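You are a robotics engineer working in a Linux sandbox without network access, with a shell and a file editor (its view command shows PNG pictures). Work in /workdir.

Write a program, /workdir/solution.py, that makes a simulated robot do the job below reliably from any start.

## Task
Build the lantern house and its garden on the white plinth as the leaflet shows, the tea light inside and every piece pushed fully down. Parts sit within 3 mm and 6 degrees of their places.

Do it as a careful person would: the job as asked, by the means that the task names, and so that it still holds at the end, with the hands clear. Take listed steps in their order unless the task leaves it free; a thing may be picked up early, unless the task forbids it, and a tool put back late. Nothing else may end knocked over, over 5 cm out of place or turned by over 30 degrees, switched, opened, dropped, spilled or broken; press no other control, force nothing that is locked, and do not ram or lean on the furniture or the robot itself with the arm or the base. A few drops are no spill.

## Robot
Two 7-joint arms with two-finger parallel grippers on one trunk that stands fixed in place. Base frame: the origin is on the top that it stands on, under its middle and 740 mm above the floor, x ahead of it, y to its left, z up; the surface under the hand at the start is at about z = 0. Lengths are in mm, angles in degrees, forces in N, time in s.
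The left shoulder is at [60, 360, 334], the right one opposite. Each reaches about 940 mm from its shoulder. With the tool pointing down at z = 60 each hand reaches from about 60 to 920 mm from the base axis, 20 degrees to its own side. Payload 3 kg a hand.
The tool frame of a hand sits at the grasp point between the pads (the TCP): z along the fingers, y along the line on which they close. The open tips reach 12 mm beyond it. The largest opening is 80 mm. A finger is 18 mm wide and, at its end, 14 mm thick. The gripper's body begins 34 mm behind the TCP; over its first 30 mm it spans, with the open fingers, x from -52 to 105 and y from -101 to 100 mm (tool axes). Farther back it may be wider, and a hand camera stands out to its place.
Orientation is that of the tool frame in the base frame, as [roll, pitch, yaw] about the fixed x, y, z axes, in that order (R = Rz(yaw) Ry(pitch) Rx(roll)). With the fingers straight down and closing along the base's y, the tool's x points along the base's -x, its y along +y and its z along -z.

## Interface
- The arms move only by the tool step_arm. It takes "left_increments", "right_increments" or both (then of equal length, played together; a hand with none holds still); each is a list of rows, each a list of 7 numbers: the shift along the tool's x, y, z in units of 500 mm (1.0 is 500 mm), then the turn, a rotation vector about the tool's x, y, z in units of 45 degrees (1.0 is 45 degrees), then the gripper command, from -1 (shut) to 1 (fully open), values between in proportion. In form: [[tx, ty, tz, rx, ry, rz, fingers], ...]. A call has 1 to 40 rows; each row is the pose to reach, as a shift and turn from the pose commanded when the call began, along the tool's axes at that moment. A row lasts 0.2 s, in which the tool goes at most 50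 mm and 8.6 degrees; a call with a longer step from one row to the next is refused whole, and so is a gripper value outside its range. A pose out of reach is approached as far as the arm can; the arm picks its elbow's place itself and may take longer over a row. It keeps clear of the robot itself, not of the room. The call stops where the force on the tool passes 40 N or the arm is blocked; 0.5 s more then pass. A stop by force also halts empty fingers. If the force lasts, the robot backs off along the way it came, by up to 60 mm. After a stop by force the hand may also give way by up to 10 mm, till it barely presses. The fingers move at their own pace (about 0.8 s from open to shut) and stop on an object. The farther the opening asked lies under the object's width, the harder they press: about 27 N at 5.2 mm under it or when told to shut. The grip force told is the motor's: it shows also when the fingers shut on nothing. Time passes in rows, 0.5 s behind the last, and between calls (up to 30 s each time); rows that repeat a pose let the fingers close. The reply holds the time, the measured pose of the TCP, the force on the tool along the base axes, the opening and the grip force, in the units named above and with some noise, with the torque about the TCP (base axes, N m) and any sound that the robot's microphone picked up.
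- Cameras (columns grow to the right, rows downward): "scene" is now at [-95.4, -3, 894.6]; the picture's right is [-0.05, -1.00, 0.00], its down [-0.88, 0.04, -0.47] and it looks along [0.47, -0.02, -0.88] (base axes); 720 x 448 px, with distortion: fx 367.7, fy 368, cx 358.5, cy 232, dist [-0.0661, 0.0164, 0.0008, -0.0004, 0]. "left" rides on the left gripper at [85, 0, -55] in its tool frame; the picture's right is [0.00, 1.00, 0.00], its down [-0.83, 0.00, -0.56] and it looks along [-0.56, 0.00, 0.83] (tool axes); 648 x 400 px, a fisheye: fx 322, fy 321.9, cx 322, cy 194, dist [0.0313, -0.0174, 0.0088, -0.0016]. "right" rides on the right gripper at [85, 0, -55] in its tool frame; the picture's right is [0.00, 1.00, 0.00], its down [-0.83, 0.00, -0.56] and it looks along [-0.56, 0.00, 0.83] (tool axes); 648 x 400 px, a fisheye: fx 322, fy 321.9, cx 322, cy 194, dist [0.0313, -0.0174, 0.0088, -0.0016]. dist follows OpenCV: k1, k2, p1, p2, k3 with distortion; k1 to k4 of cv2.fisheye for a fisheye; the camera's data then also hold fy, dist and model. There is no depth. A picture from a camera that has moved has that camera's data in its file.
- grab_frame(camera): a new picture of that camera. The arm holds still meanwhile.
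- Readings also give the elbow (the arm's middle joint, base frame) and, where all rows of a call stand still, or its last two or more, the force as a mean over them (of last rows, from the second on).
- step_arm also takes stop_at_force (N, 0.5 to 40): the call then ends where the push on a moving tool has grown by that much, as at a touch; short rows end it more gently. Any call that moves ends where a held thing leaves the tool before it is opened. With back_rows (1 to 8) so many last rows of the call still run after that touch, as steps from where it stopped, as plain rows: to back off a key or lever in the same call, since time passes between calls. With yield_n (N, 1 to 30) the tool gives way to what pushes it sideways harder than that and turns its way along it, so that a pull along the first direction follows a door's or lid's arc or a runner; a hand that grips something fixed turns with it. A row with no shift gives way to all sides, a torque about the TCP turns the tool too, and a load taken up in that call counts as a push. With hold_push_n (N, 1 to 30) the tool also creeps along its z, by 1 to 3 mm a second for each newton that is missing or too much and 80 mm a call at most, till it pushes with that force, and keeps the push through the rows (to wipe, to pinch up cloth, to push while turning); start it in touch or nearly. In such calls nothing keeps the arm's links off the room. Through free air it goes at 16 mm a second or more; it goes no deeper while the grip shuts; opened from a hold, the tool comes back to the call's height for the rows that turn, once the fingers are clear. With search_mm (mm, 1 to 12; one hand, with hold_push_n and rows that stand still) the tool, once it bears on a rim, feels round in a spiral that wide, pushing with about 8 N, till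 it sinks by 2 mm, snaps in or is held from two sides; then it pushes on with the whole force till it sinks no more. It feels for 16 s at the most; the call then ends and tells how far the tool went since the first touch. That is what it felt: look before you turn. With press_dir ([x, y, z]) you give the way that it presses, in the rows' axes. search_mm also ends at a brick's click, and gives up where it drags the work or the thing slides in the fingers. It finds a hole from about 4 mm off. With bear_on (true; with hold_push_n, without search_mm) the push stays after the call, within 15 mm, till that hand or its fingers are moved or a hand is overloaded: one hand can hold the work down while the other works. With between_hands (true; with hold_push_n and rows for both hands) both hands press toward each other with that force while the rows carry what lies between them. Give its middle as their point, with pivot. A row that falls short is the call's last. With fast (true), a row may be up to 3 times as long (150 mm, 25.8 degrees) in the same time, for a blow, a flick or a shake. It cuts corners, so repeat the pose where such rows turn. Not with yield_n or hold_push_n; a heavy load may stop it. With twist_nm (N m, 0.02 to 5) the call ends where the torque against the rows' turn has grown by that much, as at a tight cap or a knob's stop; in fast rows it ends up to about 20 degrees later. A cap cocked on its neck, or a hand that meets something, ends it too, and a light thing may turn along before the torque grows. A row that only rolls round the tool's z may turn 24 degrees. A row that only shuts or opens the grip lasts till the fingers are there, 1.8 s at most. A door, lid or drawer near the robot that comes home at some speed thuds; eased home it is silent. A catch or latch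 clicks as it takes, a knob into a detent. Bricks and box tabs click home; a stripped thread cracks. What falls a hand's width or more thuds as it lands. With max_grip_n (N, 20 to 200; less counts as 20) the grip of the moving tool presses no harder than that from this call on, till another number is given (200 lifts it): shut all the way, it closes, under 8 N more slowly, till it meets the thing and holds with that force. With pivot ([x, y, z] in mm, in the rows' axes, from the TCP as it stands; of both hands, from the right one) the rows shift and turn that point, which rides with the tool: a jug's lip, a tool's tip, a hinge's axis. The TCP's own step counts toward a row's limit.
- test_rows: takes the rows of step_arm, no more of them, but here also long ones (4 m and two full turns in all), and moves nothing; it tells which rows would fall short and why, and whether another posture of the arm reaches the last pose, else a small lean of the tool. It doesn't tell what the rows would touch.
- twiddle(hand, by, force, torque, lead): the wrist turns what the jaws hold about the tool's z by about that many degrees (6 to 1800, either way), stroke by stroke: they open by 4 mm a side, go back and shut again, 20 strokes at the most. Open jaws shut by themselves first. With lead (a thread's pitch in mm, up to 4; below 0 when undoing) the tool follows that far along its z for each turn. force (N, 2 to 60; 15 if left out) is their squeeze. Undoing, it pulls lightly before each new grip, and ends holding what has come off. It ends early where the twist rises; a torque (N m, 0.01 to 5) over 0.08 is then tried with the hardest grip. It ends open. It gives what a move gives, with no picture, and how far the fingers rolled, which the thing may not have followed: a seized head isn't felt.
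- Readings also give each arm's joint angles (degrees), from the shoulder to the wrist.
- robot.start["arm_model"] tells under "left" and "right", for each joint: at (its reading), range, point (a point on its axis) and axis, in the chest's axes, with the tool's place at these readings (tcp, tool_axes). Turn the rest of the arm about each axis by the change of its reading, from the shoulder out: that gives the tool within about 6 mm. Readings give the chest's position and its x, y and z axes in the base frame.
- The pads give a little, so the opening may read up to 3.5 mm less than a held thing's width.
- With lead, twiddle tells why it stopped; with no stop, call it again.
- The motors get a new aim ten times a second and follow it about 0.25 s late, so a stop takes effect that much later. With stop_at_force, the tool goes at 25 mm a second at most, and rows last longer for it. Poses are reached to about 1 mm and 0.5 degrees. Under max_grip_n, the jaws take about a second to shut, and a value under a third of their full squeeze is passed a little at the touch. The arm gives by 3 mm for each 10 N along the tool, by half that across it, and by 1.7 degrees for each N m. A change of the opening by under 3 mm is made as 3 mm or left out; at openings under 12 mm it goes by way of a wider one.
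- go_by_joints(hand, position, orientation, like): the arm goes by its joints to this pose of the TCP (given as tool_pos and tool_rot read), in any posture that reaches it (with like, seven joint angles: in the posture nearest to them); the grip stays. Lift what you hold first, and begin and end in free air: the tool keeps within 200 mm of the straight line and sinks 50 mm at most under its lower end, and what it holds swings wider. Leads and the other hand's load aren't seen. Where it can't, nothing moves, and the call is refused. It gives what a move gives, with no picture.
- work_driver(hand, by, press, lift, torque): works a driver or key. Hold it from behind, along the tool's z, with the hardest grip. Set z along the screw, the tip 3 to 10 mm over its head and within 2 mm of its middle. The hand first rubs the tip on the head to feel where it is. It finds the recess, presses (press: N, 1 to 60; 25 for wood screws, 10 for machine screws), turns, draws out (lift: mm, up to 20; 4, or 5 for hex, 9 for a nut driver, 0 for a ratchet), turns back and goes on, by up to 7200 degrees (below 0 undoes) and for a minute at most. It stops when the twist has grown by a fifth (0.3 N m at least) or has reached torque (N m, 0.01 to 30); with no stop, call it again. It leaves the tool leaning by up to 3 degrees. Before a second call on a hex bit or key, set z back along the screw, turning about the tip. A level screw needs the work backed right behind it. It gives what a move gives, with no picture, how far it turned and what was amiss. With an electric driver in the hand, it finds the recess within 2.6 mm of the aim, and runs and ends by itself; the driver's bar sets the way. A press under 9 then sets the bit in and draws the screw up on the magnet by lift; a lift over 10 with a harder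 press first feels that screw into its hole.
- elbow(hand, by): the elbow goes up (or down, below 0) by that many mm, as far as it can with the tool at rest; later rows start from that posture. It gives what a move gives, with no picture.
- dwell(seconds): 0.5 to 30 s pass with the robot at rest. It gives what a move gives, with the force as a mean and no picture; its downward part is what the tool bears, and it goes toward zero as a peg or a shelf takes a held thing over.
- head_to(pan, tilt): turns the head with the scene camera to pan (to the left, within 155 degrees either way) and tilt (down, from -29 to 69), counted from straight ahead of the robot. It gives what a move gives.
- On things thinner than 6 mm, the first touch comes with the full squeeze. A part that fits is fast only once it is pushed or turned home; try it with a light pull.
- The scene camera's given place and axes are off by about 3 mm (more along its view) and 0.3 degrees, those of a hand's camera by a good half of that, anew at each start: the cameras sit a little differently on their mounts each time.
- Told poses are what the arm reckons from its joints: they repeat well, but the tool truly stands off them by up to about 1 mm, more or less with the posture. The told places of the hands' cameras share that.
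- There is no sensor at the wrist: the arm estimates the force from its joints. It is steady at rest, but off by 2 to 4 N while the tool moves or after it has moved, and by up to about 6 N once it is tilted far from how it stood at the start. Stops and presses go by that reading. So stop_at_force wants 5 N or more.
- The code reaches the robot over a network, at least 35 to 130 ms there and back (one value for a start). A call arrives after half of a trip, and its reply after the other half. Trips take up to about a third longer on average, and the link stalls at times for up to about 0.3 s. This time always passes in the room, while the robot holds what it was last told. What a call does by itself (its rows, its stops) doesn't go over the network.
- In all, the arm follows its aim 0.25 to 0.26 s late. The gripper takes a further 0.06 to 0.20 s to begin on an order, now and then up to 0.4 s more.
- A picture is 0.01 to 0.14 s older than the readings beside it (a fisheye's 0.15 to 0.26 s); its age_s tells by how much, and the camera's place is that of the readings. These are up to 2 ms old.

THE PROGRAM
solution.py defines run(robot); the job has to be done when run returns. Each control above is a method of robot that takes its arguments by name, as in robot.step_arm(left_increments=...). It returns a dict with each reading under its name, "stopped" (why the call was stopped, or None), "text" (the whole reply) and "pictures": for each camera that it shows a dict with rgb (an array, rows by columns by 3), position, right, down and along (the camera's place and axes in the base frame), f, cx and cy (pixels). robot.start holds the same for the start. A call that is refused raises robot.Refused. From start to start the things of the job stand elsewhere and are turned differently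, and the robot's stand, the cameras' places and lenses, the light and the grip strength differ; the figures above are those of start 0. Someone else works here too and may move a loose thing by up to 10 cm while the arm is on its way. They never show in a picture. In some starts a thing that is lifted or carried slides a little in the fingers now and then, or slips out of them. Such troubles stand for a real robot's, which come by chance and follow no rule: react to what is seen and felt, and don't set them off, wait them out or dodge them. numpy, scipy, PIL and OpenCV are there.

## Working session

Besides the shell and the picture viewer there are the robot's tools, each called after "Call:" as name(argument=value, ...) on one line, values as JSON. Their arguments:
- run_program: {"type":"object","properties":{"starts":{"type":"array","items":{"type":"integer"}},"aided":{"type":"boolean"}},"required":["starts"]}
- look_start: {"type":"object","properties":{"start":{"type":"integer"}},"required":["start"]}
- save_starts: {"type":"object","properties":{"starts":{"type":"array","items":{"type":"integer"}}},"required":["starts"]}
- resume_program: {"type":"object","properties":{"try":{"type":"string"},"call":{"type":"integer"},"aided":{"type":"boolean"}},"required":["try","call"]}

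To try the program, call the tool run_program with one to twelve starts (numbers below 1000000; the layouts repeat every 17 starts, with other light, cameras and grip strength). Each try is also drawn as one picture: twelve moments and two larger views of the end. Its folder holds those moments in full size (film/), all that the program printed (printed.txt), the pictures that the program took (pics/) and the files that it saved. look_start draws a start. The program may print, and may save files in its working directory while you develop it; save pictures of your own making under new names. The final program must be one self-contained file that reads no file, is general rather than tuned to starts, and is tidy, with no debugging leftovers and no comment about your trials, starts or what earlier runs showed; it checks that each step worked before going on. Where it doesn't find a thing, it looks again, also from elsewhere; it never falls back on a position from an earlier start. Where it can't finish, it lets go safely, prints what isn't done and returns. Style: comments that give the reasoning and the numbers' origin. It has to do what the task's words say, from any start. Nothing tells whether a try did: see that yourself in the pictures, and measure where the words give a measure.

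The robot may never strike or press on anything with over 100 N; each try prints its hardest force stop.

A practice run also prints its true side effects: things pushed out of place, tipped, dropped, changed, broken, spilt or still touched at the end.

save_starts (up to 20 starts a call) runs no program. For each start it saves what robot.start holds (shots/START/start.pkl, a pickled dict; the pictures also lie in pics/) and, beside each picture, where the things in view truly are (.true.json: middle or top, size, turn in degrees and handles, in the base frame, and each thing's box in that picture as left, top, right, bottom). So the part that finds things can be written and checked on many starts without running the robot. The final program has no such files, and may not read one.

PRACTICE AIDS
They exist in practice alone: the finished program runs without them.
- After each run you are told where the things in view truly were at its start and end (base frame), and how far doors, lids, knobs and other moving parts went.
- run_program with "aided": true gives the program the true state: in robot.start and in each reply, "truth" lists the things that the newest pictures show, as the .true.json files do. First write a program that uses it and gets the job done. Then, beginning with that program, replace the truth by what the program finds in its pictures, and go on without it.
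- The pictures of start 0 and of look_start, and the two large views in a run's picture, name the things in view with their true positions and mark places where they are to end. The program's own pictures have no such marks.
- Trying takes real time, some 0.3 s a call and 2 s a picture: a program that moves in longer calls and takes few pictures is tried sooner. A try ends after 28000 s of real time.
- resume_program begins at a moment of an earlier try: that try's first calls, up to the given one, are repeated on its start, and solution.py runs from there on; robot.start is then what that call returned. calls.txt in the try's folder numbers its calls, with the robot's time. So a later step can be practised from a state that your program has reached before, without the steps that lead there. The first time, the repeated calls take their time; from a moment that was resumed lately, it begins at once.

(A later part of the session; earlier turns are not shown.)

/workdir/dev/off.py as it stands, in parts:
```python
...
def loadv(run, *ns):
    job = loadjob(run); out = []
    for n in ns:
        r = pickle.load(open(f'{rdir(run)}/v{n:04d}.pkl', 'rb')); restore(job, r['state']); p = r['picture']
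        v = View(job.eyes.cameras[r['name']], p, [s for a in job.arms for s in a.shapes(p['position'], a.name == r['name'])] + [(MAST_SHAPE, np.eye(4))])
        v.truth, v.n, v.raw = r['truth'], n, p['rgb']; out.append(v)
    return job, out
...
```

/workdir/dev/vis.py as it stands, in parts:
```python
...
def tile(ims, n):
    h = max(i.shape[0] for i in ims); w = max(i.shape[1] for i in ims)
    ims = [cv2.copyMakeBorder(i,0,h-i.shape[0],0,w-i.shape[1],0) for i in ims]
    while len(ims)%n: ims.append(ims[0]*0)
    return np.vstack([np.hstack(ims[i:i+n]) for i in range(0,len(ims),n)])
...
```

```bash
cd /workdir/dev && cat mk.sh o.sh x_log.py x_truth.py x_aided.py off.py t_replay.py sub.py
```

```text
#!/bin/bash
cd /workdir; cat dev/a_head.py dev/b_kit.py dev/c_view.py dev/c_fit.py dev/c_room.py dev/d_motion.py dev/e_job.py dev/x_truth.py dev/x_log.py "$@" > solution.py; python3 -c "import solution" && wc -l solution.py
#!/bin/bash
# run an offline script with the library in front
cd /workdir; f=/tmp/k$$.py; cat dev/a_head.py dev/b_kit.py dev/c_view.py dev/c_fit.py dev/c_room.py dev/d_motion.py $(ls dev/e_job.py 2>/dev/null) dev/off.py dev/x_truth.py $1 > $f; shift; OMP_NUM_THREADS=1 OPENBLAS_NUM_THREADS=1 python3 $f "$@"; rm $f


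# ---- development logging (not part of the final program)
import sys, pickle, time, traceback, functools
np.set_printoptions(precision=1, suppress=True, linewidth=200)
def vs(v): return f'[s{v.seen:.2f} c{v.colour:.2f} g{v.gain:.2f} e{v.edges:.2f}]'
class Spy:
    def __init__(s, robot): s.r, s.n, s.start, s.Refused, s.truth = robot, 0, robot.start, robot.Refused, []
    def __getattr__(s, name):
        def f(**k):
            s.n += 1
            try: rep = getattr(s.r, name)(**k)
            except s.r.Refused as e: print(f'    #{s.n} REFUSED {name}: {e}'); raise
            if name == 'grab_frame':
                new = rep.get('truth') or []
                s.truth = new + [t for t in s.truth if t['name'] not in {x['name'] for x in new}]
            else:
                ex = [l[:110] for l in rep['text'].split('\n') if l and not l.startswith(('left_', 'right_', 'chest', 'head', 'time')) and 'joints allow' not in l]
                if ex and name != 'dwell' or any('sound' in l or 'heard' in l for l in ex): print(f'    #{s.n} {name}', ex)
            return rep
        return f
def terr(t, truth):
    c = [x for x in true_poses(truth or []) if x[0] is t.kind]
    if t.pose is None or not c: return ''
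    mid = spot(t.pose, [96, 0, 133]) if t.kind is LEAFLET else t.centre
    k, T, tilt, cen = min(c, key=lambda x: norm(x[3] - mid))
    per = 360 / t.kind.turns; dy = (heading(t.pose) - heading(T) + per / 2) % per - per / 2
    return f'TRUE d {mid - cen} tilt {tilt}' + (f' dyaw {dy:.1f}' if tilt < 30 and per > 40 else '')
def where(t): return 'lost' if t.pose is None else f'{t.centre} yaw {heading(t.pose):.0f} lean {lean(t.pose):.0f}'
def state(job):
    things = job.room.bases + job.room.parts; ix = lambda t: None if t is None else things.index(t)
    return dict(things=[(t.pose, ix(t.base), t.place, t.held) for t in things], wall=job.room.wall, table=np.packbits(job.room.table), floor=job.room.floor,
                cams={k: (c.correction, c.doubt, c.gains) for k, c in job.eyes.cameras.items()},
                arms=[(ix(a.load), a.hold, a.grip_width, a.opening, a.mount) for a in job.arms], reply={k: v for k, v in job.arms[0].reply.items() if k not in ('pictures', 'truth')})
def restore(job, s):
    things = job.room.bases + job.room.parts
    for t, (p, b, pl, h) in zip(things, s['things']):
        t.pose, t.base, t.place, t.held = p, None if b is None else things[b], pl, h
        if b == 0: t.place = min((st for _, st in STEPS), key=lambda st: np.abs(st - pl).max())
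    job.room.wall, job.room.floor = s['wall'], s['floor']; job.room.table = np.unpackbits(s['table']).reshape(job.room.table.shape) > 0
    for k, v in s['cams'].items(): c = job.eyes.cameras[k]; c.correction, c.doubt, c.gains = v
    for a, (l, *v) in zip(job.arms, s['arms']): a.load = None if l is None else things[l]; a.hold, a.grip_width, a.opening, a.mount = v
def after(cls, name):
    def deco(g):
        f = getattr(cls, name) if cls else globals()[name]
        def w(*a, **k):
            t0 = time.process_time()
            try: r = f(*a, **k)
            except Trouble as e: g(e, time.process_time() - t0, *a, **k); raise
            g(r, time.process_time() - t0, *a, **k); return r
        setattr(cls, name, w) if cls else globals().__setitem__(name, w)
    return deco
J = []
def instrument(save=True):
    @after(Job, '__init__')
    def _(r, dt, s, robot): J[:] = [s]
    @after(View, '__init__')
    def _(r, dt, s, cam, pic, robot):
        s.n = J[0].robot.n
        if save: pickle.dump(dict(name=cam.name, picture=pic, truth=J[0].robot.truth, state=state(J[0])), open(f'v{s.n:04d}.pkl', 'wb'))
    @after(Room, 'locate')
    def _(r, dt, s, t, views, anywhere=False):
        if not (t in s.bases and r and not anywhere and s.results[0][1].edges > .75):
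            print(f'  locate{"*" * anywhere} {t.name} {[v.n for v in views]} {r}', vs(s.results[0][1]) if s.results else '', where(t), terr(t, J[0].robot.truth), np.array([x[0] for x in s.results[:3]]), f'{dt:.1f}s')
    @after(Eyes, 'calibrate')
    def _(r, dt, s, views): print('  calib', [between(np.eye(4), c.correction) * [1, 1, 1, 10, 10, 10] for c in s.cameras.values()], terr(s.room.plinth, J[0].robot.truth))
    @after(Eyes, 'aim')
    def _(r, dt, s, arm, *a, **k):
        if r is not True and r is not np.True_ or dt > 4: print('  aim', arm.name, r, f'{dt:.1f}s')
    f0 = Eyes.measure_hold
    def mh(s, arm, views, *a, **k):
        h = arm.hold
        try: f0(s, arm, views, *a, **k)
        finally: print(f'  hold {arm.load.name} {[v.n for v in views]}', vs(s.verdict), between(np.eye(4), inverse(arm.tool) @ arm.load.pose @ inverse(h)), 'w', arm.width, terr(arm.load, J[0].robot.truth))
    Eyes.measure_hold = mh
    @after(None, 'plan_pick')
    def _(r, dt, arms, part, seat): print(f'  plan {r.cost:.1f}', r.arm and (r.arm.name, r.width, r.opening, round(lean(r.hold @ DOWN)), len(r.goals)), f'{dt:.1f}s')
    @after(Job, 'take')
    def _(r, dt, s, way, part): print(f'  #{s.robot.n} take w {way.arm.width}', vs(s.last) if isinstance(s.last, Verdict) else '')
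    @after(Job, 'confirm')
    def _(r, dt, s, part, seat, views): print(f'  confirm {part.name} {[v.n for v in views]}', vs(s.last[0]), s.last[1], terr(part, s.robot.truth))
    f1, f2, f3 = Job.insert, Arm.follow, Job.step
    def ins(s, arm, goal, *a):
        arm.goal = goal; r = f1(s, arm, goal, *a); arm.goal = None; return r
    def fol(s, goals, **o):
        r = f2(s, goals, **o)
        if getattr(s, 'goal', None) is not None: print(f'      #{s.robot.n}', {k[:6]: v for k, v in o.items() if k != 'press_dir'}, between(s.goal, s.tool), 'f', s.force, 't', s.reply['time'])
        return r
    def stp(s, kind, seat):
        print(f'== #{s.robot.n} {kind.name} t={s.arms[0].reply["time"]} cpu={time.process_time():.0f}', flush=True)
        if save: pickle.dump(state(s), open(f's{s.robot.n:04d}.pkl', 'wb'))
        return f3(s, kind, seat)
    Job.insert, Arm.follow, Job.step = ins, fol, stp
real_run = run
def run(robot):
    out = sys.stdout; sys.stdout = open('log.txt', 'w', buffering=1)
    instrument(); spy = Spy(robot)
    pickle.dump(robot.start, open('start.pkl', 'wb'))
    try: globals().get('experiment', real_run)(spy)
    except Exception: print(traceback.format_exc())
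    sys.stdout = out
    lines = open('log.txt').read().split('\n')
    print('\n'.join([l[17:90] for l in lines[:-2] if l.startswith('Trying')][:6] + [l[:120] for l in lines[-2:]]))

TRUE = {'house plinth': (PLINTH, 11, 0), 'battery tea light': (TEA_LIGHT, 19, 0), 'door gable': (DOOR, 54, 0), 'window gable': (WINDOW, 54, 0),
        'side wall': (WALL, 28, 0), 'dark fir half': (DARK_FIR, 39, 0), 'pale fir half': (PALE_FIR, 40, 0), 'picket fence': (FENCE, 20, 0),
        'house roof': (ROOF, 32.5, 90), 'brick chimney': (CHIMNEY, 22, 90), 'wooden snowman': (SNOWMAN, 34, 0)}
def true_poses(truth):
    out = []
    for t in truth:
        if t['name'] == 'parts board': k, h, y = BOARDS[0 if t['centre'][1] > 0 else 1][0], 10, 90
        elif 'leaflet' in t['name']:
            out.append((LEAFLET, pose(*t['centre'][:2], 0, yaw=t['yaw'] + 90) @ pose(-96), 0, np.array(t['centre']))); continue
        elif t['name'] in TRUE: k, h, y = TRUE[t['name']]
        else: continue
        out.append((k, pose(*t['centre'], yaw=t['yaw'] + y) @ pose(z=-h), t['tilt'], np.array(t['centre'])))
    return out

def experiment(robot):
    """Aided: upright loose parts are taken from the true state rather than from the pictures."""
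    seen = Room.locate
    def locate(room, thing, views, anywhere):
        found = seen(room, thing, views, anywhere)
        true = [x for x in true_poses(robot.truth) if x[0] is thing.kind and x[2] < 2]
        if thing in room.parts and true and (thing.pose is not None or len(true) == 1):
            best = min(true, key=lambda x: 0 if thing.pose is None else norm(x[3] - thing.centre))[1]
            if not found or thing.kind.apart(best, thing.pose)[0] > 2 or thing.kind.apart(best, thing.pose)[1] > 4:
                print('  AID used for', thing.name)
                thing.pose = best if thing.pose is None else min((best @ t for t in thing.kind.twins()), key=lambda p: apart(p, thing.pose)[1])
            return True
        return found
    Room.locate = locate
    real_run(robot)
# offline helpers (dev only)
import pickle, sys, glob, time, os
sys.path.insert(0, '/workdir/dev')
from vis import tile
np.set_printoptions(precision=2, suppress=True, linewidth=200)
class FakeRobot:
    def __init__(s, start): s.start = start
def setup(n):
    start = pickle.load(open(f'/workdir/shots/{n}/start.pkl', 'rb'))
    room = Room(); L, R = Arm(FakeRobot(start), 'left', room), Arm(FakeRobot(start), 'right', room); L.other, R.other = R, L
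    return room, (L, R), {k: Camera(k, p) for k, p in start['pictures'].items()}
def getview(f, arms, cams):
    r = pickle.load(open(f, 'rb')); (nm, p), = r['pictures'].items()
    for a in arms: a.read(r['last'])
    v = View(cams[nm], p, [s for a in arms for s in a.shapes(p['position'], a.name == nm)]); v.truth = r.get('truth'); return v
def overlay(v, room, things=None, scale=1, box=None):
    things = room.known() if things is None else [t for t in things if t.pose is not None]
    im = cv2.resize(np.clip(255 * (v.rgb / 255) ** 0.8, 0, 255).astype(np.uint8)[..., ::-1], None, fx=scale, fy=scale, interpolation=cv2.INTER_CUBIC)
    d = Drawing(v, room, room.known())
    for t in things:
        e = Edges(t, d, 2)
        for p, o, c in zip(e.pixel, e.offset, e.clarity):
            q = (p + 0.5) * scale - 0.5
            cv2.circle(im, tuple(np.int32(q.round()).tolist()), 0 if scale < 3 else 1, (0, 255, 0) if c > 0.5 and abs(o) < 1 else (255, 0, 255), -1)
    if box:
        c = (v.project(things[0].centre[None])[0] * scale).astype(int); im = cv2.getRectSubPix(im, (box, box), (float(c[0]), float(c[1])))
    return im
def terr(t, truth):
    c = [x for x in true_poses(truth) if x[0] is t.kind]
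    if t.pose is None or not c: return 'none'
    mid = spot(t.pose, [96, 0, 133]) if t.kind is LEAFLET else t.centre
    k, T, tilt, cen = min(c, key=lambda x: norm(x[3] - mid))
    per = 360 / t.kind.turns; dy = (heading(t.pose) - heading(T) + per / 2) % per - per / 2
    return f'd {mid - cen} tilt {lean(t.pose):.1f}/{tilt}' + (f' yaw {dy:.1f}' if tilt < 30 and per > 40 else '')
def vs(v): return f'[s{v.seen:.2f} c{v.colour:.2f} g{v.gain:.2f} e{v.edges:.2f}]'
def calib(n):
    room, arms, cams = setup(n)
    v = getview(f'runs/015_start{n}/scene.pkl', arms, cams)
    v.truth = [t for f in glob.glob(f'runs/015_start{n}/*.pkl') for t in pickle.load(open(f,'rb'))['truth']]
    room.find_table(v)
    for t in room.bases[:3]: room.find(t,[v])
    V=[getview(f, arms, cams) for f in sorted(glob.glob(f'runs/015_start{n}/[lr][345].pkl'))]
    B=[b for b in room.bases[:3] if b.pose is not None]
    for S in (B[:1],B[:1]):
        adjust(room.backdrops(V+[v],S),{P:(P.pose,ON_TABLE) for P in S},{**{c:c.doubt for c in cams.values()},**{w:np.array([.5,.5,.5,.05,.05,.05]) for w in V}})
        for b in B: room.carry_riders(b)
    for c in cams.values(): c.doubt=c.doubt*0.4
    return room, arms, cams, v, V
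PAL=np.array([(128,128,128),(255,255,255),(100,170,220),(255,255,255),(220,180,120),(60,30,0),(140,80,30),(200,0,0),(0,0,255),(255,255,0),(0,90,0),(0,220,0),(255,120,80),(255,0,120),(0,0,0)],np.uint8)[:,::-1]
def closeup(v, room, t, size=320):
    c=v.project(t.centre[None])[0]; r=t.shape.radius*v.camera.focal[0]/norm(t.centre-v.eye)*1.15; k=size/2/r
    M=np.array([[k,0,size/2-k*c[0]],[0,k,size/2-k*c[1]]])
    im=cv2.warpAffine(np.clip(255*(v.rgb/255)**0.7,0,255).astype(np.uint8)[...,::-1],M,(size,size),flags=cv2.INTER_CUBIC)
    d=Drawing(v,room,room.known()); e=Edges(t,d,2)
    for p,o,cl in zip(e.pixel,e.offset,e.clarity):
        cv2.circle(im,tuple(np.int32((M@[*p,1]).round()).tolist()),1,(0,255,0) if cl>.5 and abs(o)<1 else (255,0,255),-1)
    m=v.match.copy(); m[...,:2]=0
    lab=(PAL[m.argmax(-1)]*m.max(-1)[...,None]+(1-m.max(-1)[...,None])*128).astype(np.uint8)
    return im, cv2.warpAffine(lab,M,(size,size),flags=cv2.INTER_NEAREST)

def restore(job, s):
    things = job.room.bases + job.room.parts
    for t, (p, b, pl, h) in zip(things, s['things']):
        t.pose, t.base, t.place, t.held = p, None if b is None else things[b], pl, h
        if b == 0: t.place = min((st for _, st in STEPS), key=lambda st: np.abs(st - pl).max())
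    job.room.wall, job.room.floor = s['wall'], s['floor']; job.room.table = np.unpackbits(s['table']).reshape(job.room.table.shape) > 0
    for k, v in s['cams'].items(): c = job.eyes.cameras[k]; c.correction, c.doubt, c.gains = v
    for a, (l, *v) in zip(job.arms, s['arms']): a.load = None if l is None else things[l]; a.hold, a.grip_width, a.opening, a.mount = v
    for a in job.arms: a.read(s['reply'])
JOBS = {}
def rdir(run): return run if '/' in run else glob.glob(f'/workdir/runs/{run}')[0]
def loadjob(run):
    if run not in JOBS: JOBS[run] = Job(FakeRobot(pickle.load(open(rdir(run) + '/start.pkl', 'rb'))))
    return JOBS[run]
def loadv(run, *ns):
    job = loadjob(run); out = []
    for n in ns:
        r = pickle.load(open(f'{rdir(run)}/v{n:04d}.pkl', 'rb')); restore(job, r['state']); p = r['picture']
        v = View(job.eyes.cameras[r['name']], p, [s for a in job.arms for s in a.shapes(p['position'], a.name == r['name'])] + [(MAST_SHAPE, np.eye(4))])
        v.truth, v.n, v.raw = r['truth'], n, p['rgb']; out.append(v)
    return job, out
def loads(run, n):
    job = loadjob(run); restore(job, pickle.load(open(f'{rdir(run)}/s{n:04d}.pkl', 'rb'))); return job
def part(job, kind, i=0): return [t for t in job.room.parts if t.kind is kind][i]
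def truepose(t, truth):
    c = [x for x in true_poses(truth) if x[0] is t.kind]
    return min(c, key=lambda x: 0 if t.pose is None else norm(x[3] - t.centre))[1]
import re
def samples(name, runs, whats=('locate', 'hold', 'confirm'), per=8):
    out = []
    for run in [r for a in runs for r in sorted(glob.glob('/workdir/runs/' + a))]:
        ns = []
        for line in open(run + '/log.txt'):
            m = re.match(r'  (locate|hold|confirm) ([a-z ]+) \[([\d, ]+)\]', line)
            if m and m[2] == name and m[1] in whats and 'False' not in line: ns += [n for n in eval('[' + m[3] + ']') if n not in ns]
        for n in ns[:per]:
            job, (v,) = loadv(run, n); room = job.room
            if not v.camera.fisheye: continue
            c = [t for t in room.parts if t.name == name and t.base is not room.plinth and t.pose is not None]
            if not c: continue
            t = min(c, key=lambda t: norm(v.project(t.centre[None])[0] - v.camera.middle) - 300 * t.held)
            tr = [x for x in true_poses(v.truth) if x[0] is t.kind and norm(x[3] - t.centre) < 10 and x[2] < 2]
            if not tr: continue
            u = Thing(t.kind); u.pose = min((tr[0][1] @ w for w in t.kind.twins()), key=lambda p: apart(p, t.pose)[1])
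            v.camera = copy.copy(v.camera)
            out.append((u, room.backdrops([v], [t])[0], run[-12:], n))
    return out
def fit_shape(make, p, data, rounds=(3, 2, 1.5, 1.5)):
    names = list(p); x = np.array([p[k] for k in names], float)
    first = [u.pose for u, *_ in data]; st = [np.zeros(6) for _ in data]
    prior = np.diag(np.array([.6, .6, .6, .4, .4, .5]) ** -2.)
    for reach in rounds:
        S = make(**dict(zip(names, x))); tree = cKDTree(S.edge_point); D = []
        for i in range(len(x)):
            for h in (1e-3, -1e-3):
                E = make(**dict(zip(names, x + h * np.eye(len(x))[i]))).edge_point
                if E.shape == S.edge_point.shape and np.abs(E - S.edge_point).max() < .1: break
            D.append((E - S.edge_point) / h)
        D = np.array(D); H, g, keep = np.eye(len(x)) * .5, np.zeros(len(x)), []
        for (u, b, *_), s in zip(data, st):
            u.shape = S; e = Edges(u, b.with_things([u]), reach); m, P, sl = e.misses()
            w = 4 * e.weight * e.clarity / (1 + (m / (reach / 2.5)) ** 2) ** 1.5; w /= 1 + w.sum() / 320
            c = u.centre; A = np.c_[sl, np.radians(np.cross(P - c, sl))]
            B = ((D[:, tree.query(e.point)[1]] @ u.pose[:3, :3].T) * sl).sum(-1).T
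            AA, AB, Am = (A.T * w) @ A + prior, (A.T * w) @ B, (A.T * w) @ m - prior @ s
            H += (B.T * w) @ B - AB.T @ np.linalg.solve(AA, AB); g += (B.T * w) @ m - AB.T @ np.linalg.solve(AA, Am); keep.append((AA, AB, Am))
        d = np.linalg.solve(H, g); x += d
        for (u, *_), s, f, (AA, AB, Am) in zip(data, st, first, keep):
            s += np.linalg.solve(AA, Am - AB @ d); C = pose(*spot(f, S.centre)); u.pose = C @ twist(s) @ inverse(C) @ f
    print(len(data), 'views;', ', '.join(f'{k} {p[k]}->{v:.2f}({s:.2f})' for k, v, s in zip(names, x, np.sqrt(np.diag(inverse(H))))))
    print('  mean offs', np.mean(st, 0), 'rms', np.std(st, 0), 'edges', np.mean([judge(u, [b]).edges for u, b, *_ in data]).round(3))
def show(data, size=400, n=4, file='/tmp/a.png'):
    ims = []
    for u, b, *r in data:
        v = b.view; c = v.project(u.centre[None])[0]; k = size / 2 / (u.shape.radius * v.camera.focal[0] / norm(u.centre - v.eye) * 1.1)
        M = np.array([[k, 0, size / 2 - k * c[0]], [0, k, size / 2 - k * c[1]]])
        im = cv2.warpAffine(np.clip(255 * (v.rgb / 255) ** 0.7, 0, 255).astype(np.uint8)[..., ::-1], M, (size, size), flags=cv2.INTER_CUBIC)
        e = Edges(u, b.with_things([u]), 2)
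        for q, o, cl in zip(e.pixel, e.offset, e.clarity): cv2.circle(im, tuple(np.int32((M @ [*q, 1]).round()).tolist()), 1, (0, 255, 0) if cl > .5 and abs(o) < 1 else (255, 0, 255), -1)
        cv2.putText(im, ' '.join(map(str, r)), (4, 14), 0, .45, (0, 255, 255), 1); ims.append(im)
    cv2.imwrite(file, tile(ims, n))
import re, collections
def rel(job, t, truth):
    """error of the part less that of the plinth at the same place"""
    T = truepose(t, truth); e = t.centre - spot(T, t.shape.centre)
    return e
stats = collections.defaultdict(list); verbose = '-v' in sys.argv
only = [a[2:] for a in sys.argv[1:] if a.startswith('--')]
for run in [r for a in sys.argv[1:] if a[0] != '-' for r in sorted(glob.glob('/workdir/runs/' + a))]:
    seen = collections.Counter()
    for line in open(run + '/log.txt'):
        m = re.match(r'  (locate\*?|hold|confirm) ([a-z ]+) \[([\d, ]+)\]', line)
        if not m or m[2] in ('plinth', 'leaflet') or 'board' in m[2]: continue
        if only and not any(o in m[1] + ' ' + m[2] for o in only): continue
        what, name, ns = m[1], m[2], eval('[' + m[3] + ']')
        seen[what, name] += 1
        if seen[what, name] > 2 or (what == 'locate*' and not only): continue
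        job, V = loadv(run, *ns); room = job.room; truth = V[-1].truth
        cands = [t for t in room.parts if t.name == name and t.base is not room.plinth]
        try:
            if what == 'hold':
                arm = [a for a in job.arms if a.load is not None][0]; t = arm.load
                room.locate(room.plinth, V); job.eyes.measure_hold(arm, V, [room.plinth]); vd = job.eyes.verdict
            elif what == 'confirm':
                kind, seat = job.open_steps()[0]; t = min(cands, key=lambda t: norm(t.centre - (room.plinth.pose @ seat)[:3, 3]))
                try: job.confirm(t, seat, V)
                except Trouble: pass
                vd = job.last[0]
            else:
                at = re.search(r'\] \[([-\d. ]+)\] yaw', line)
                t = cands[0] if len(cands) == 1 or not at else min(cands, key=lambda t: 999 if t.pose is None else norm(t.centre - np.array(at[1].split(), float)))
                room.locate(t, V, what == 'locate*'); vd = room.results[0][1]
        except Trouble as e: print(run[-12:], what, name, ns, e); continue
        if t.pose is None: print(run[-12:], what, name, ns, 'lost', vs(vd)); continue
        c = [x for x in true_poses(truth) if x[0] is t.kind]
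        if not c: continue
        e = t.centre - min(c, key=lambda x: norm(x[3] - t.centre))[3]
        e = spot(twist(job.last[1]), t.shape.centre) - t.shape.centre if what == 'confirm' else e @ pose(yaw=heading(t.pose))[:3, :3]
        if verbose: print(run[-12:], what, name, ns, vs(vd), e, terr(t, truth))
        if norm(e) < 15: stats[what, name].append([*e, vd.edges])
for k, v in sorted(stats.items()):
    v = np.array(v); print(f'{k[0]:8}{k[1]:15} n{len(v):3} rms', np.sqrt((v[:, :3] ** 2).mean(0)), f'z {v[:,2].mean():.2f} max {np.abs(v[:,:3]).max(0)} e {v[:,3].mean():.2f} min {v[:,3].min():.2f}')
def sub(f,*pairs):
    s=open('/workdir/dev/'+f).read()
    for a,b in pairs:
        assert a in s,(f,a); s=s.replace(a,b)
    open('/workdir/dev/'+f,'w').write(s)
def cut(f,start,end,new):
    s=open('/workdir/dev/'+f).read(); a=s.index(start); b=s.index(end,a) if end else len(s)
    open('/workdir/dev/'+f,'w').write(s[:a]+new+s[b:])
```

```bash
cd /workdir && ls; ls runs | tail -30; ls shots; nproc; free -g; cat runs/019_start1/log.txt | tail -40
```

```text
dev
pics
runs
shots
solution.py
start0
009_start8
010_start8
011_start8
012_start8
013_start8
014_start8
015_start1
015_start10
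015_start14
015_start15
015_start16
015_start2
015_start4
015_start6
015_start7
015_start9
016_start0
016_start8
017_start0
017_start5
017_start8
018_start5
019_start1
019_start12
019_start2
019_start3
019_start5
019_start6
019_start7
019_start9
0
1
10
11
12
13
14
15
16
2
3
4
5
6
7
8
9
2
               total        used        free      shared  buff/cache   available
Mem:               3           0           2           0           0           3
Swap:              0           0           0
  hold roof [270, 271] [s0.79 c0.96 g0.51 e0.66] [ 0.3  0.7 -0.1  0.2 -0.2  0.1] w 2.9 TRUE d [ 0.3 -0.8  0.8] tilt 0 dyaw -0.1
      #272 {} [ -0.2   0.3 -44.8   0.2   0.2   0.1] f [ 0.8  0.1 -0.8] t 453.8
      #273 {} [ -0.1   0.7 -33.2  -0.3   0.3  -0.4] f [ 1.3 -0.3 -0.5] t 454.9
      #274 {'stop_a': 6} [-0.6  0.2 -0.9 -0.3 -0.2  0.1] f [2.1 0.8 2.1] t 457.3
      #275 {'hold_p': 5} [-0.2  0.2 -0.5 -0.2 -0.2  0.1] f [1.5 0.2 4.9] t 459.0
      #276 {'hold_p': 15} [-1.6  0.3 -0.4 -0.3 -0.2  0.1] f [-1.4  0.7 14.8] t 461.2
      #277 {} [-1.6  0.2 -0.4 -0.3 -0.2  0.1] f [ 1.5  0.8 12. ] t 462.0
  confirm roof [281, 282] [s0.97 c0.95 g0.61 e0.67] [-1.3  0.1  0.2  0.1 -0.1 -0. ] TRUE d [0.2 0.7 0.6] tilt 0 dyaw 0.0
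== #283 chimney t=471.7 cpu=60
  locate* chimney [289, 292] True [s0.85 c0.87 g0.81 e0.74] [ 551.2 -340.7   12. ] yaw 148 lean 88 TRUE d [0.2 0.3 0. ] tilt 88 [5.7 5.2 5. ] 2.1s
  plan inf None 0.2s
Trying again, as no chimney can be reached.
== #292 chimney t=486.5 cpu=63
  locate* chimney [298, 301] True [s0.83 c0.85 g0.78 e0.73] [ 551.3 -340.5   12. ] yaw 149 lean 88 TRUE d [ 0.3  0.5 -0. ] tilt 88 [5.5 5.5 5.5] 2.0s
  plan inf None 0.1s
Trying again, as no chimney can be reached.
== #301 chimney t=505.6 cpu=67
  locate* chimney [307, 310] True [s0.83 c0.85 g0.78 e0.73] [ 551.2 -340.5   12. ] yaw 148 lean 88 TRUE d [0.2 0.5 0. ] tilt 88 [5.6 5.5 5.5] 2.2s
  plan inf None 0.2s
Trying again, as no chimney can be reached.
== #310 chimney t=523.1 cpu=70
  locate* chimney [316, 319] True [s0.84 c0.84 g0.77 e0.76] [ 551.5 -340.4   11.7] yaw 148 lean 88 TRUE d [ 0.5  0.6 -0.3] tilt 88 [5.6 5.6 5.4] 2.0s
  plan inf None 0.2s
Trying again, as no chimney can be reached.
== #319 chimney t=541.1 cpu=73
  locate* chimney [325, 328] True [s0.83 c0.85 g0.79 e0.74] [ 551.2 -340.9   12.1] yaw 149 lean 88 TRUE d [0.2 0.1 0.1] tilt 88 [5.7 5.7 5.7] 2.1s
  plan inf None 0.1s
Trying again, as no chimney can be reached.
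== #328 chimney t=558.7 cpu=77
  locate* chimney [334, 337] True [s0.83 c0.84 g0.78 e0.75] [ 551.4 -340.5   11.9] yaw 149 lean 88 TRUE d [ 0.4  0.5 -0.1] tilt 88 [5.6 5.6 5.6] 2.0s
  plan inf None 0.1s
Trying again, as no chimney can be reached.
== #337 chimney t=576.4 cpu=80
  locate* chimney [343, 346] True [s0.84 c0.84 g0.78 e0.75] [ 551.3 -340.8   11.8] yaw 148 lean 88 TRUE d [ 0.3  0.2 -0.2] tilt 88 [5.7 5.6 5.6] 2.0s
  plan inf None 0.1s
Trying again, as no chimney can be reached.
== #346 chimney t=594.1 cpu=83
  locate* chimney [352, 355] True [s0.84 c0.85 g0.78 e0.74] [ 551.3 -340.6   11.9] yaw 148 lean 88 TRUE d [ 0.3  0.4 -0.1] tilt 88 [5.6 5.6 5.6] 1.9s
  plan inf None 0.1s
Stopped, as no chimney can be reached. Not done: chimney, dark fir half, dark fir half, pale fir half, pale fir half, picket fence, picket fence, snowman.
```

```bash
cd /workdir && ls runs/019_start6 | grep -v pkl; ls runs/019_start6/film; cat > /tmp/t.py <<'EOF'
job,V=loadv('019_start6',107,110)
job2,V2=loadv('019_start1',289,292)
cv2.imwrite('/tmp/a.png',tile([v.raw[...,::-1] for v in V+V2],2))
EOF
dev/o.sh /tmp/t.py
```

```text
calls.txt
film
film.png
log.txt
pics
printed.txt
solution.py
00_0s.png
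01_36s.png
02_76s.png
03_118s.png
04_167s.png
05_218s.png
06_317s.png
07_422s.png
08_544s.png
09_624s.png
10_736s.png
11_818s.png
```

View /tmp/a.png

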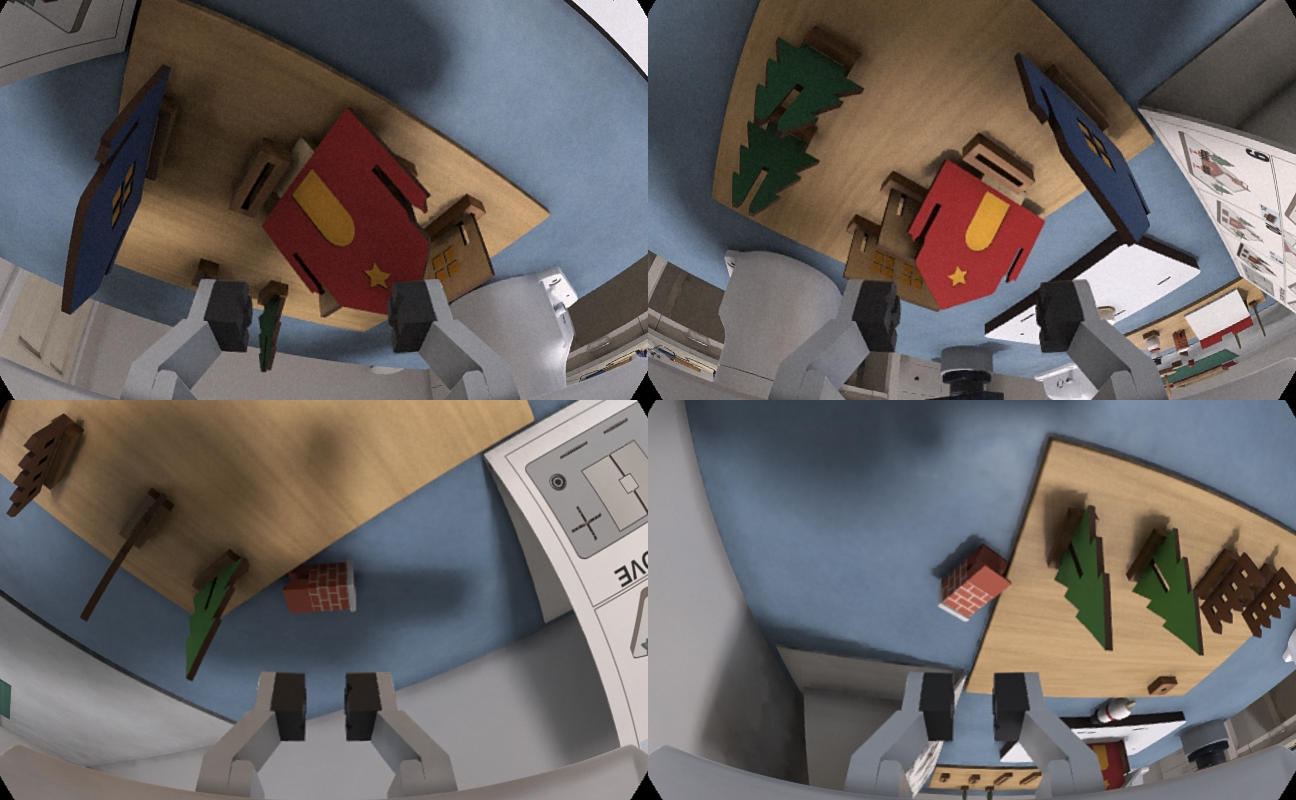

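View /workdir/start0/pics/000_scene.png

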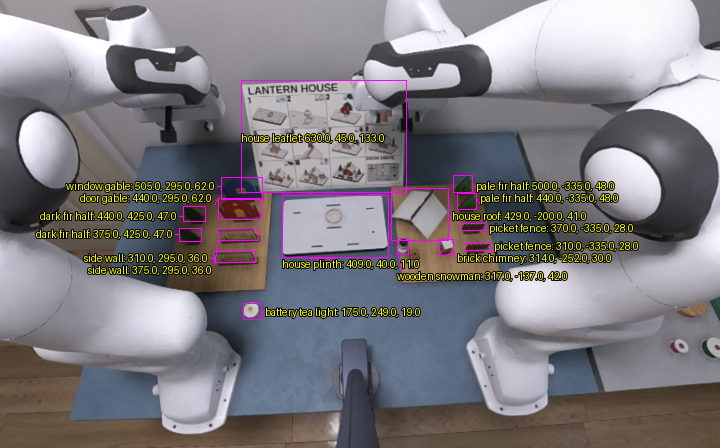

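```bash
cd /workdir && for f in runs/019_start*/log.txt; do grep -B6 -A4 "'search'" $f | cut -c1-170; done; grep -n "def update" -A16 /tmp/dev_bak1/c_room.py
```

```text
      #98 {} [ -0.5  -0.2 -27.   -0.1  -0.4   0.2] f [-0.6 -1.  -1.2] t 173.5
      #99 {} [  0.7   0.2 -14.8  -0.1   0.1  -0.4] f [ 1.1 -1.2  0.2] t 174.9
    #100 step_arm ['stopped in row 3 (right hand): the force on the tool changed by as much as was asked; the commanded pose now l']
      #100 {'stop_a': 6} [  0.1  -0.2 -11.7  -0.    0.2  -0.4] f [ 1.3 -1.3  1. ] t 176.0
      #101 {'hold_p': 5} [ -0.3   0.3 -11.5  -0.    0.4   0.1] f [ 0.7 -1.9  6. ] t 177.7
    #102 step_arm ['the right tool went since the first touch: [-1.7, -0.5, -2.8]']
      #102 {'hold_p': 10, 'search': 3} [ 1.6  0.  -8.8 -0.  -0.5 -0.2] f [ 6.4 -0.5  9.8] t 194.5
  hold door gable [105, 106] [s0.85 c0.79 g0.72 e0.76] [ 0.4  0.2 -1.5  0.   5.   0.1] w 3.5 TRUE d [ 0.5  0.4 -0.2] tilt 5 dyaw -0.3
Trying again, as the door gable has slid in the fingers.
== #106 door gable t=197.1 cpu=38
  hold door gable [114, 115] [s0.89 c0.81 g0.72 e0.72] [-1.  -0.2 -0.2 -0.1 -0.  -0.1] w 3.5 TRUE d [1.6 1.  0.2] tilt 0 dyaw 0.1
      #404 {} [  0.4   0.2 -26.5   0.1   0.3   0.1] f [-1.6  0.8  2.7] t 699.8
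      #405 {} [ -0.7  -0.  -15.    0.   -0.2   0.2] f [0.1 0.  1.1] t 700.9
    #406 step_arm ['stopped in row 3 (left hand): the force on the tool changed by as much as was asked; the commanded pose now li']
      #406 {'stop_a': 6} [ -0.5   0.1 -10.    0.   -0.2   0.1] f [-0.4  0.8  0.6] t 702.1
      #407 {'hold_p': 5} [-0.5  0.2 -4.2  0.  -0.2  0.1] f [0.9 0.6 1.5] t 703.9
    #408 step_arm ['the left tool went since the first touch: [1.3, 2.1, -1.0]']
      #408 {'hold_p': 10, 'search': 3} [-1.2  2.3  1.3  0.3 -0.1 -0.9] f [-5.5  1.2 13. ] t 721.2
      #409 {'hold_p': 15} [-1.6  2.1  1.3  0.  -0.1 -0.3] f [-4.1  2.  14.9] t 723.4
      #410 {} [-1.6  2.   1.3  0.  -0.2 -0.3] f [-4.   1.9 14.8] t 724.2
  confirm dark fir half [414, 415] [s0.86 c0.77 g0.60 e0.67] [ 0.6 -0.9 -0.  -0.7 -0.6 -0.7] TRUE d [ 0.5  0.4 -0. ] tilt 0 dyaw -0.6
== #417 pale fir half t=734.8 cpu=110
      #376 {} [  0.1   0.4 -26.5   0.1  -0.    0.2] f [-0.2 -1.3  0.7] t 644.7
      #377 {} [ -0.4   0.2 -15.4   0.1  -0.   -0.3] f [-0.4 -1.3  0.1] t 645.9
    #378 step_arm ['stopped in row 3 (left hand): the force on the tool changed by as much as was asked; the commanded pose now li']
      #378 {'stop_a': 6} [ -0.6  -1.2 -11.8   0.2  -0.   -0.3] f [-0.2 -1.   2.5] t 647.1
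      #379 {'hold_p': 5} [-0.8 -0.2 -7.4 -0.  -0.2 -0.3] f [ 0.1 -0.5  0.3] t 648.9
    #380 step_arm ['the left tool went since the first touch: [3.3, 1.2, -0.2]']
      #380 {'hold_p': 10, 'search': 3} [-4.2 -0.8  0.1 -0.4  0.2 -0.2] f [-5.7  3.4  8.9] t 666.5
      #381 {'hold_p': 15} [-4.2 -1.1  0.1 -0.4  0.2 -0.1] f [-5.3  4.8 14.7] t 668.6
      #382 {} [-4.2 -1.1  0.1 -0.4  0.2 -0.1] f [-5.2  4.7 14.8] t 669.4
  confirm dark fir half [386, 387] [s0.83 c0.84 g0.61 e0.72] [ 1.4 -0.1  1.5 -0.   0.3  0.7] TRUE d [-0.4  0.5 -0. ] tilt 0 dyaw -0.8
== #388 pale fir half t=679.4 cpu=87
      #371 {} [ -1.2   0.7 -27.5   0.2   0.   -0.3] f [ 0.9 -0.1  0.6] t 628.3
      #372 {} [  0.8   0.  -14.4  -0.2  -0.3   0.1] f [ 0.2 -0.5 -0.1] t 629.6
    #373 step_arm ['stopped in row 3 (left hand): the force on the tool changed by as much as was asked; the commanded pose now li']
      #373 {'stop_a': 6} [  0.6   0.5 -11.4  -0.1  -0.3   0.2] f [0.  0.2 1.6] t 630.8
      #374 {'hold_p': 5} [  0.7   0.6 -11.4  -0.2  -0.3   0.1] f [-0.6  0.5  4.4] t 632.6
    #375 step_arm ['the left tool went since the first touch: [-1.9, 0.2, -11.6]', 'stopped in row 3 (left hand): it sank and bears again, or is held from two sides; the 
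      #375 {'hold_p': 10, 'search': 3} [-0.6 -0.7  0.2 -0.9 -0.3  0. ] f [-0.8  0.3  2. ] t 637.0
      #376 {'hold_p': 15} [-0.4 -0.3  0.3 -0.8 -0.2  0. ] f [-3.   1.3 15.3] t 639.2
      #377 {} [-0.4 -0.2  0.3 -0.8 -0.2  0. ] f [-3.   1.4 12.5] t 640.0
  confirm dark fir half [381, 382] [s0.86 c0.83 g0.74 e0.70] [-0.2  0.1 -0.1  0.  -0.2  0.1] TRUE d [-0.8 -0.9  0.1] tilt 0 dyaw -0.2
== #383 pale fir half t=648.2 cpu=89
158:    def update(self, thing, views):
159-        """Follows a thing that is no longer where it was; it counts as lost if these views do not show it."""
160-        if thing.pose is not None:
161-            verdict = judge(thing, self.backdrops(views, [thing]))
162-            if verdict.seen < 0.35 or verdict.edges > 0.5:
163-                return
164-        if not self.locate(thing, views, anywhere=True):
165-            thing.pose = None
166-            self.carry_riders(thing)
167-
168-    def carry_riders(self, base):
169-        for rider in self.riders(base):
170-            rider.pose = None if base.pose is None else base.pose @ rider.place
```

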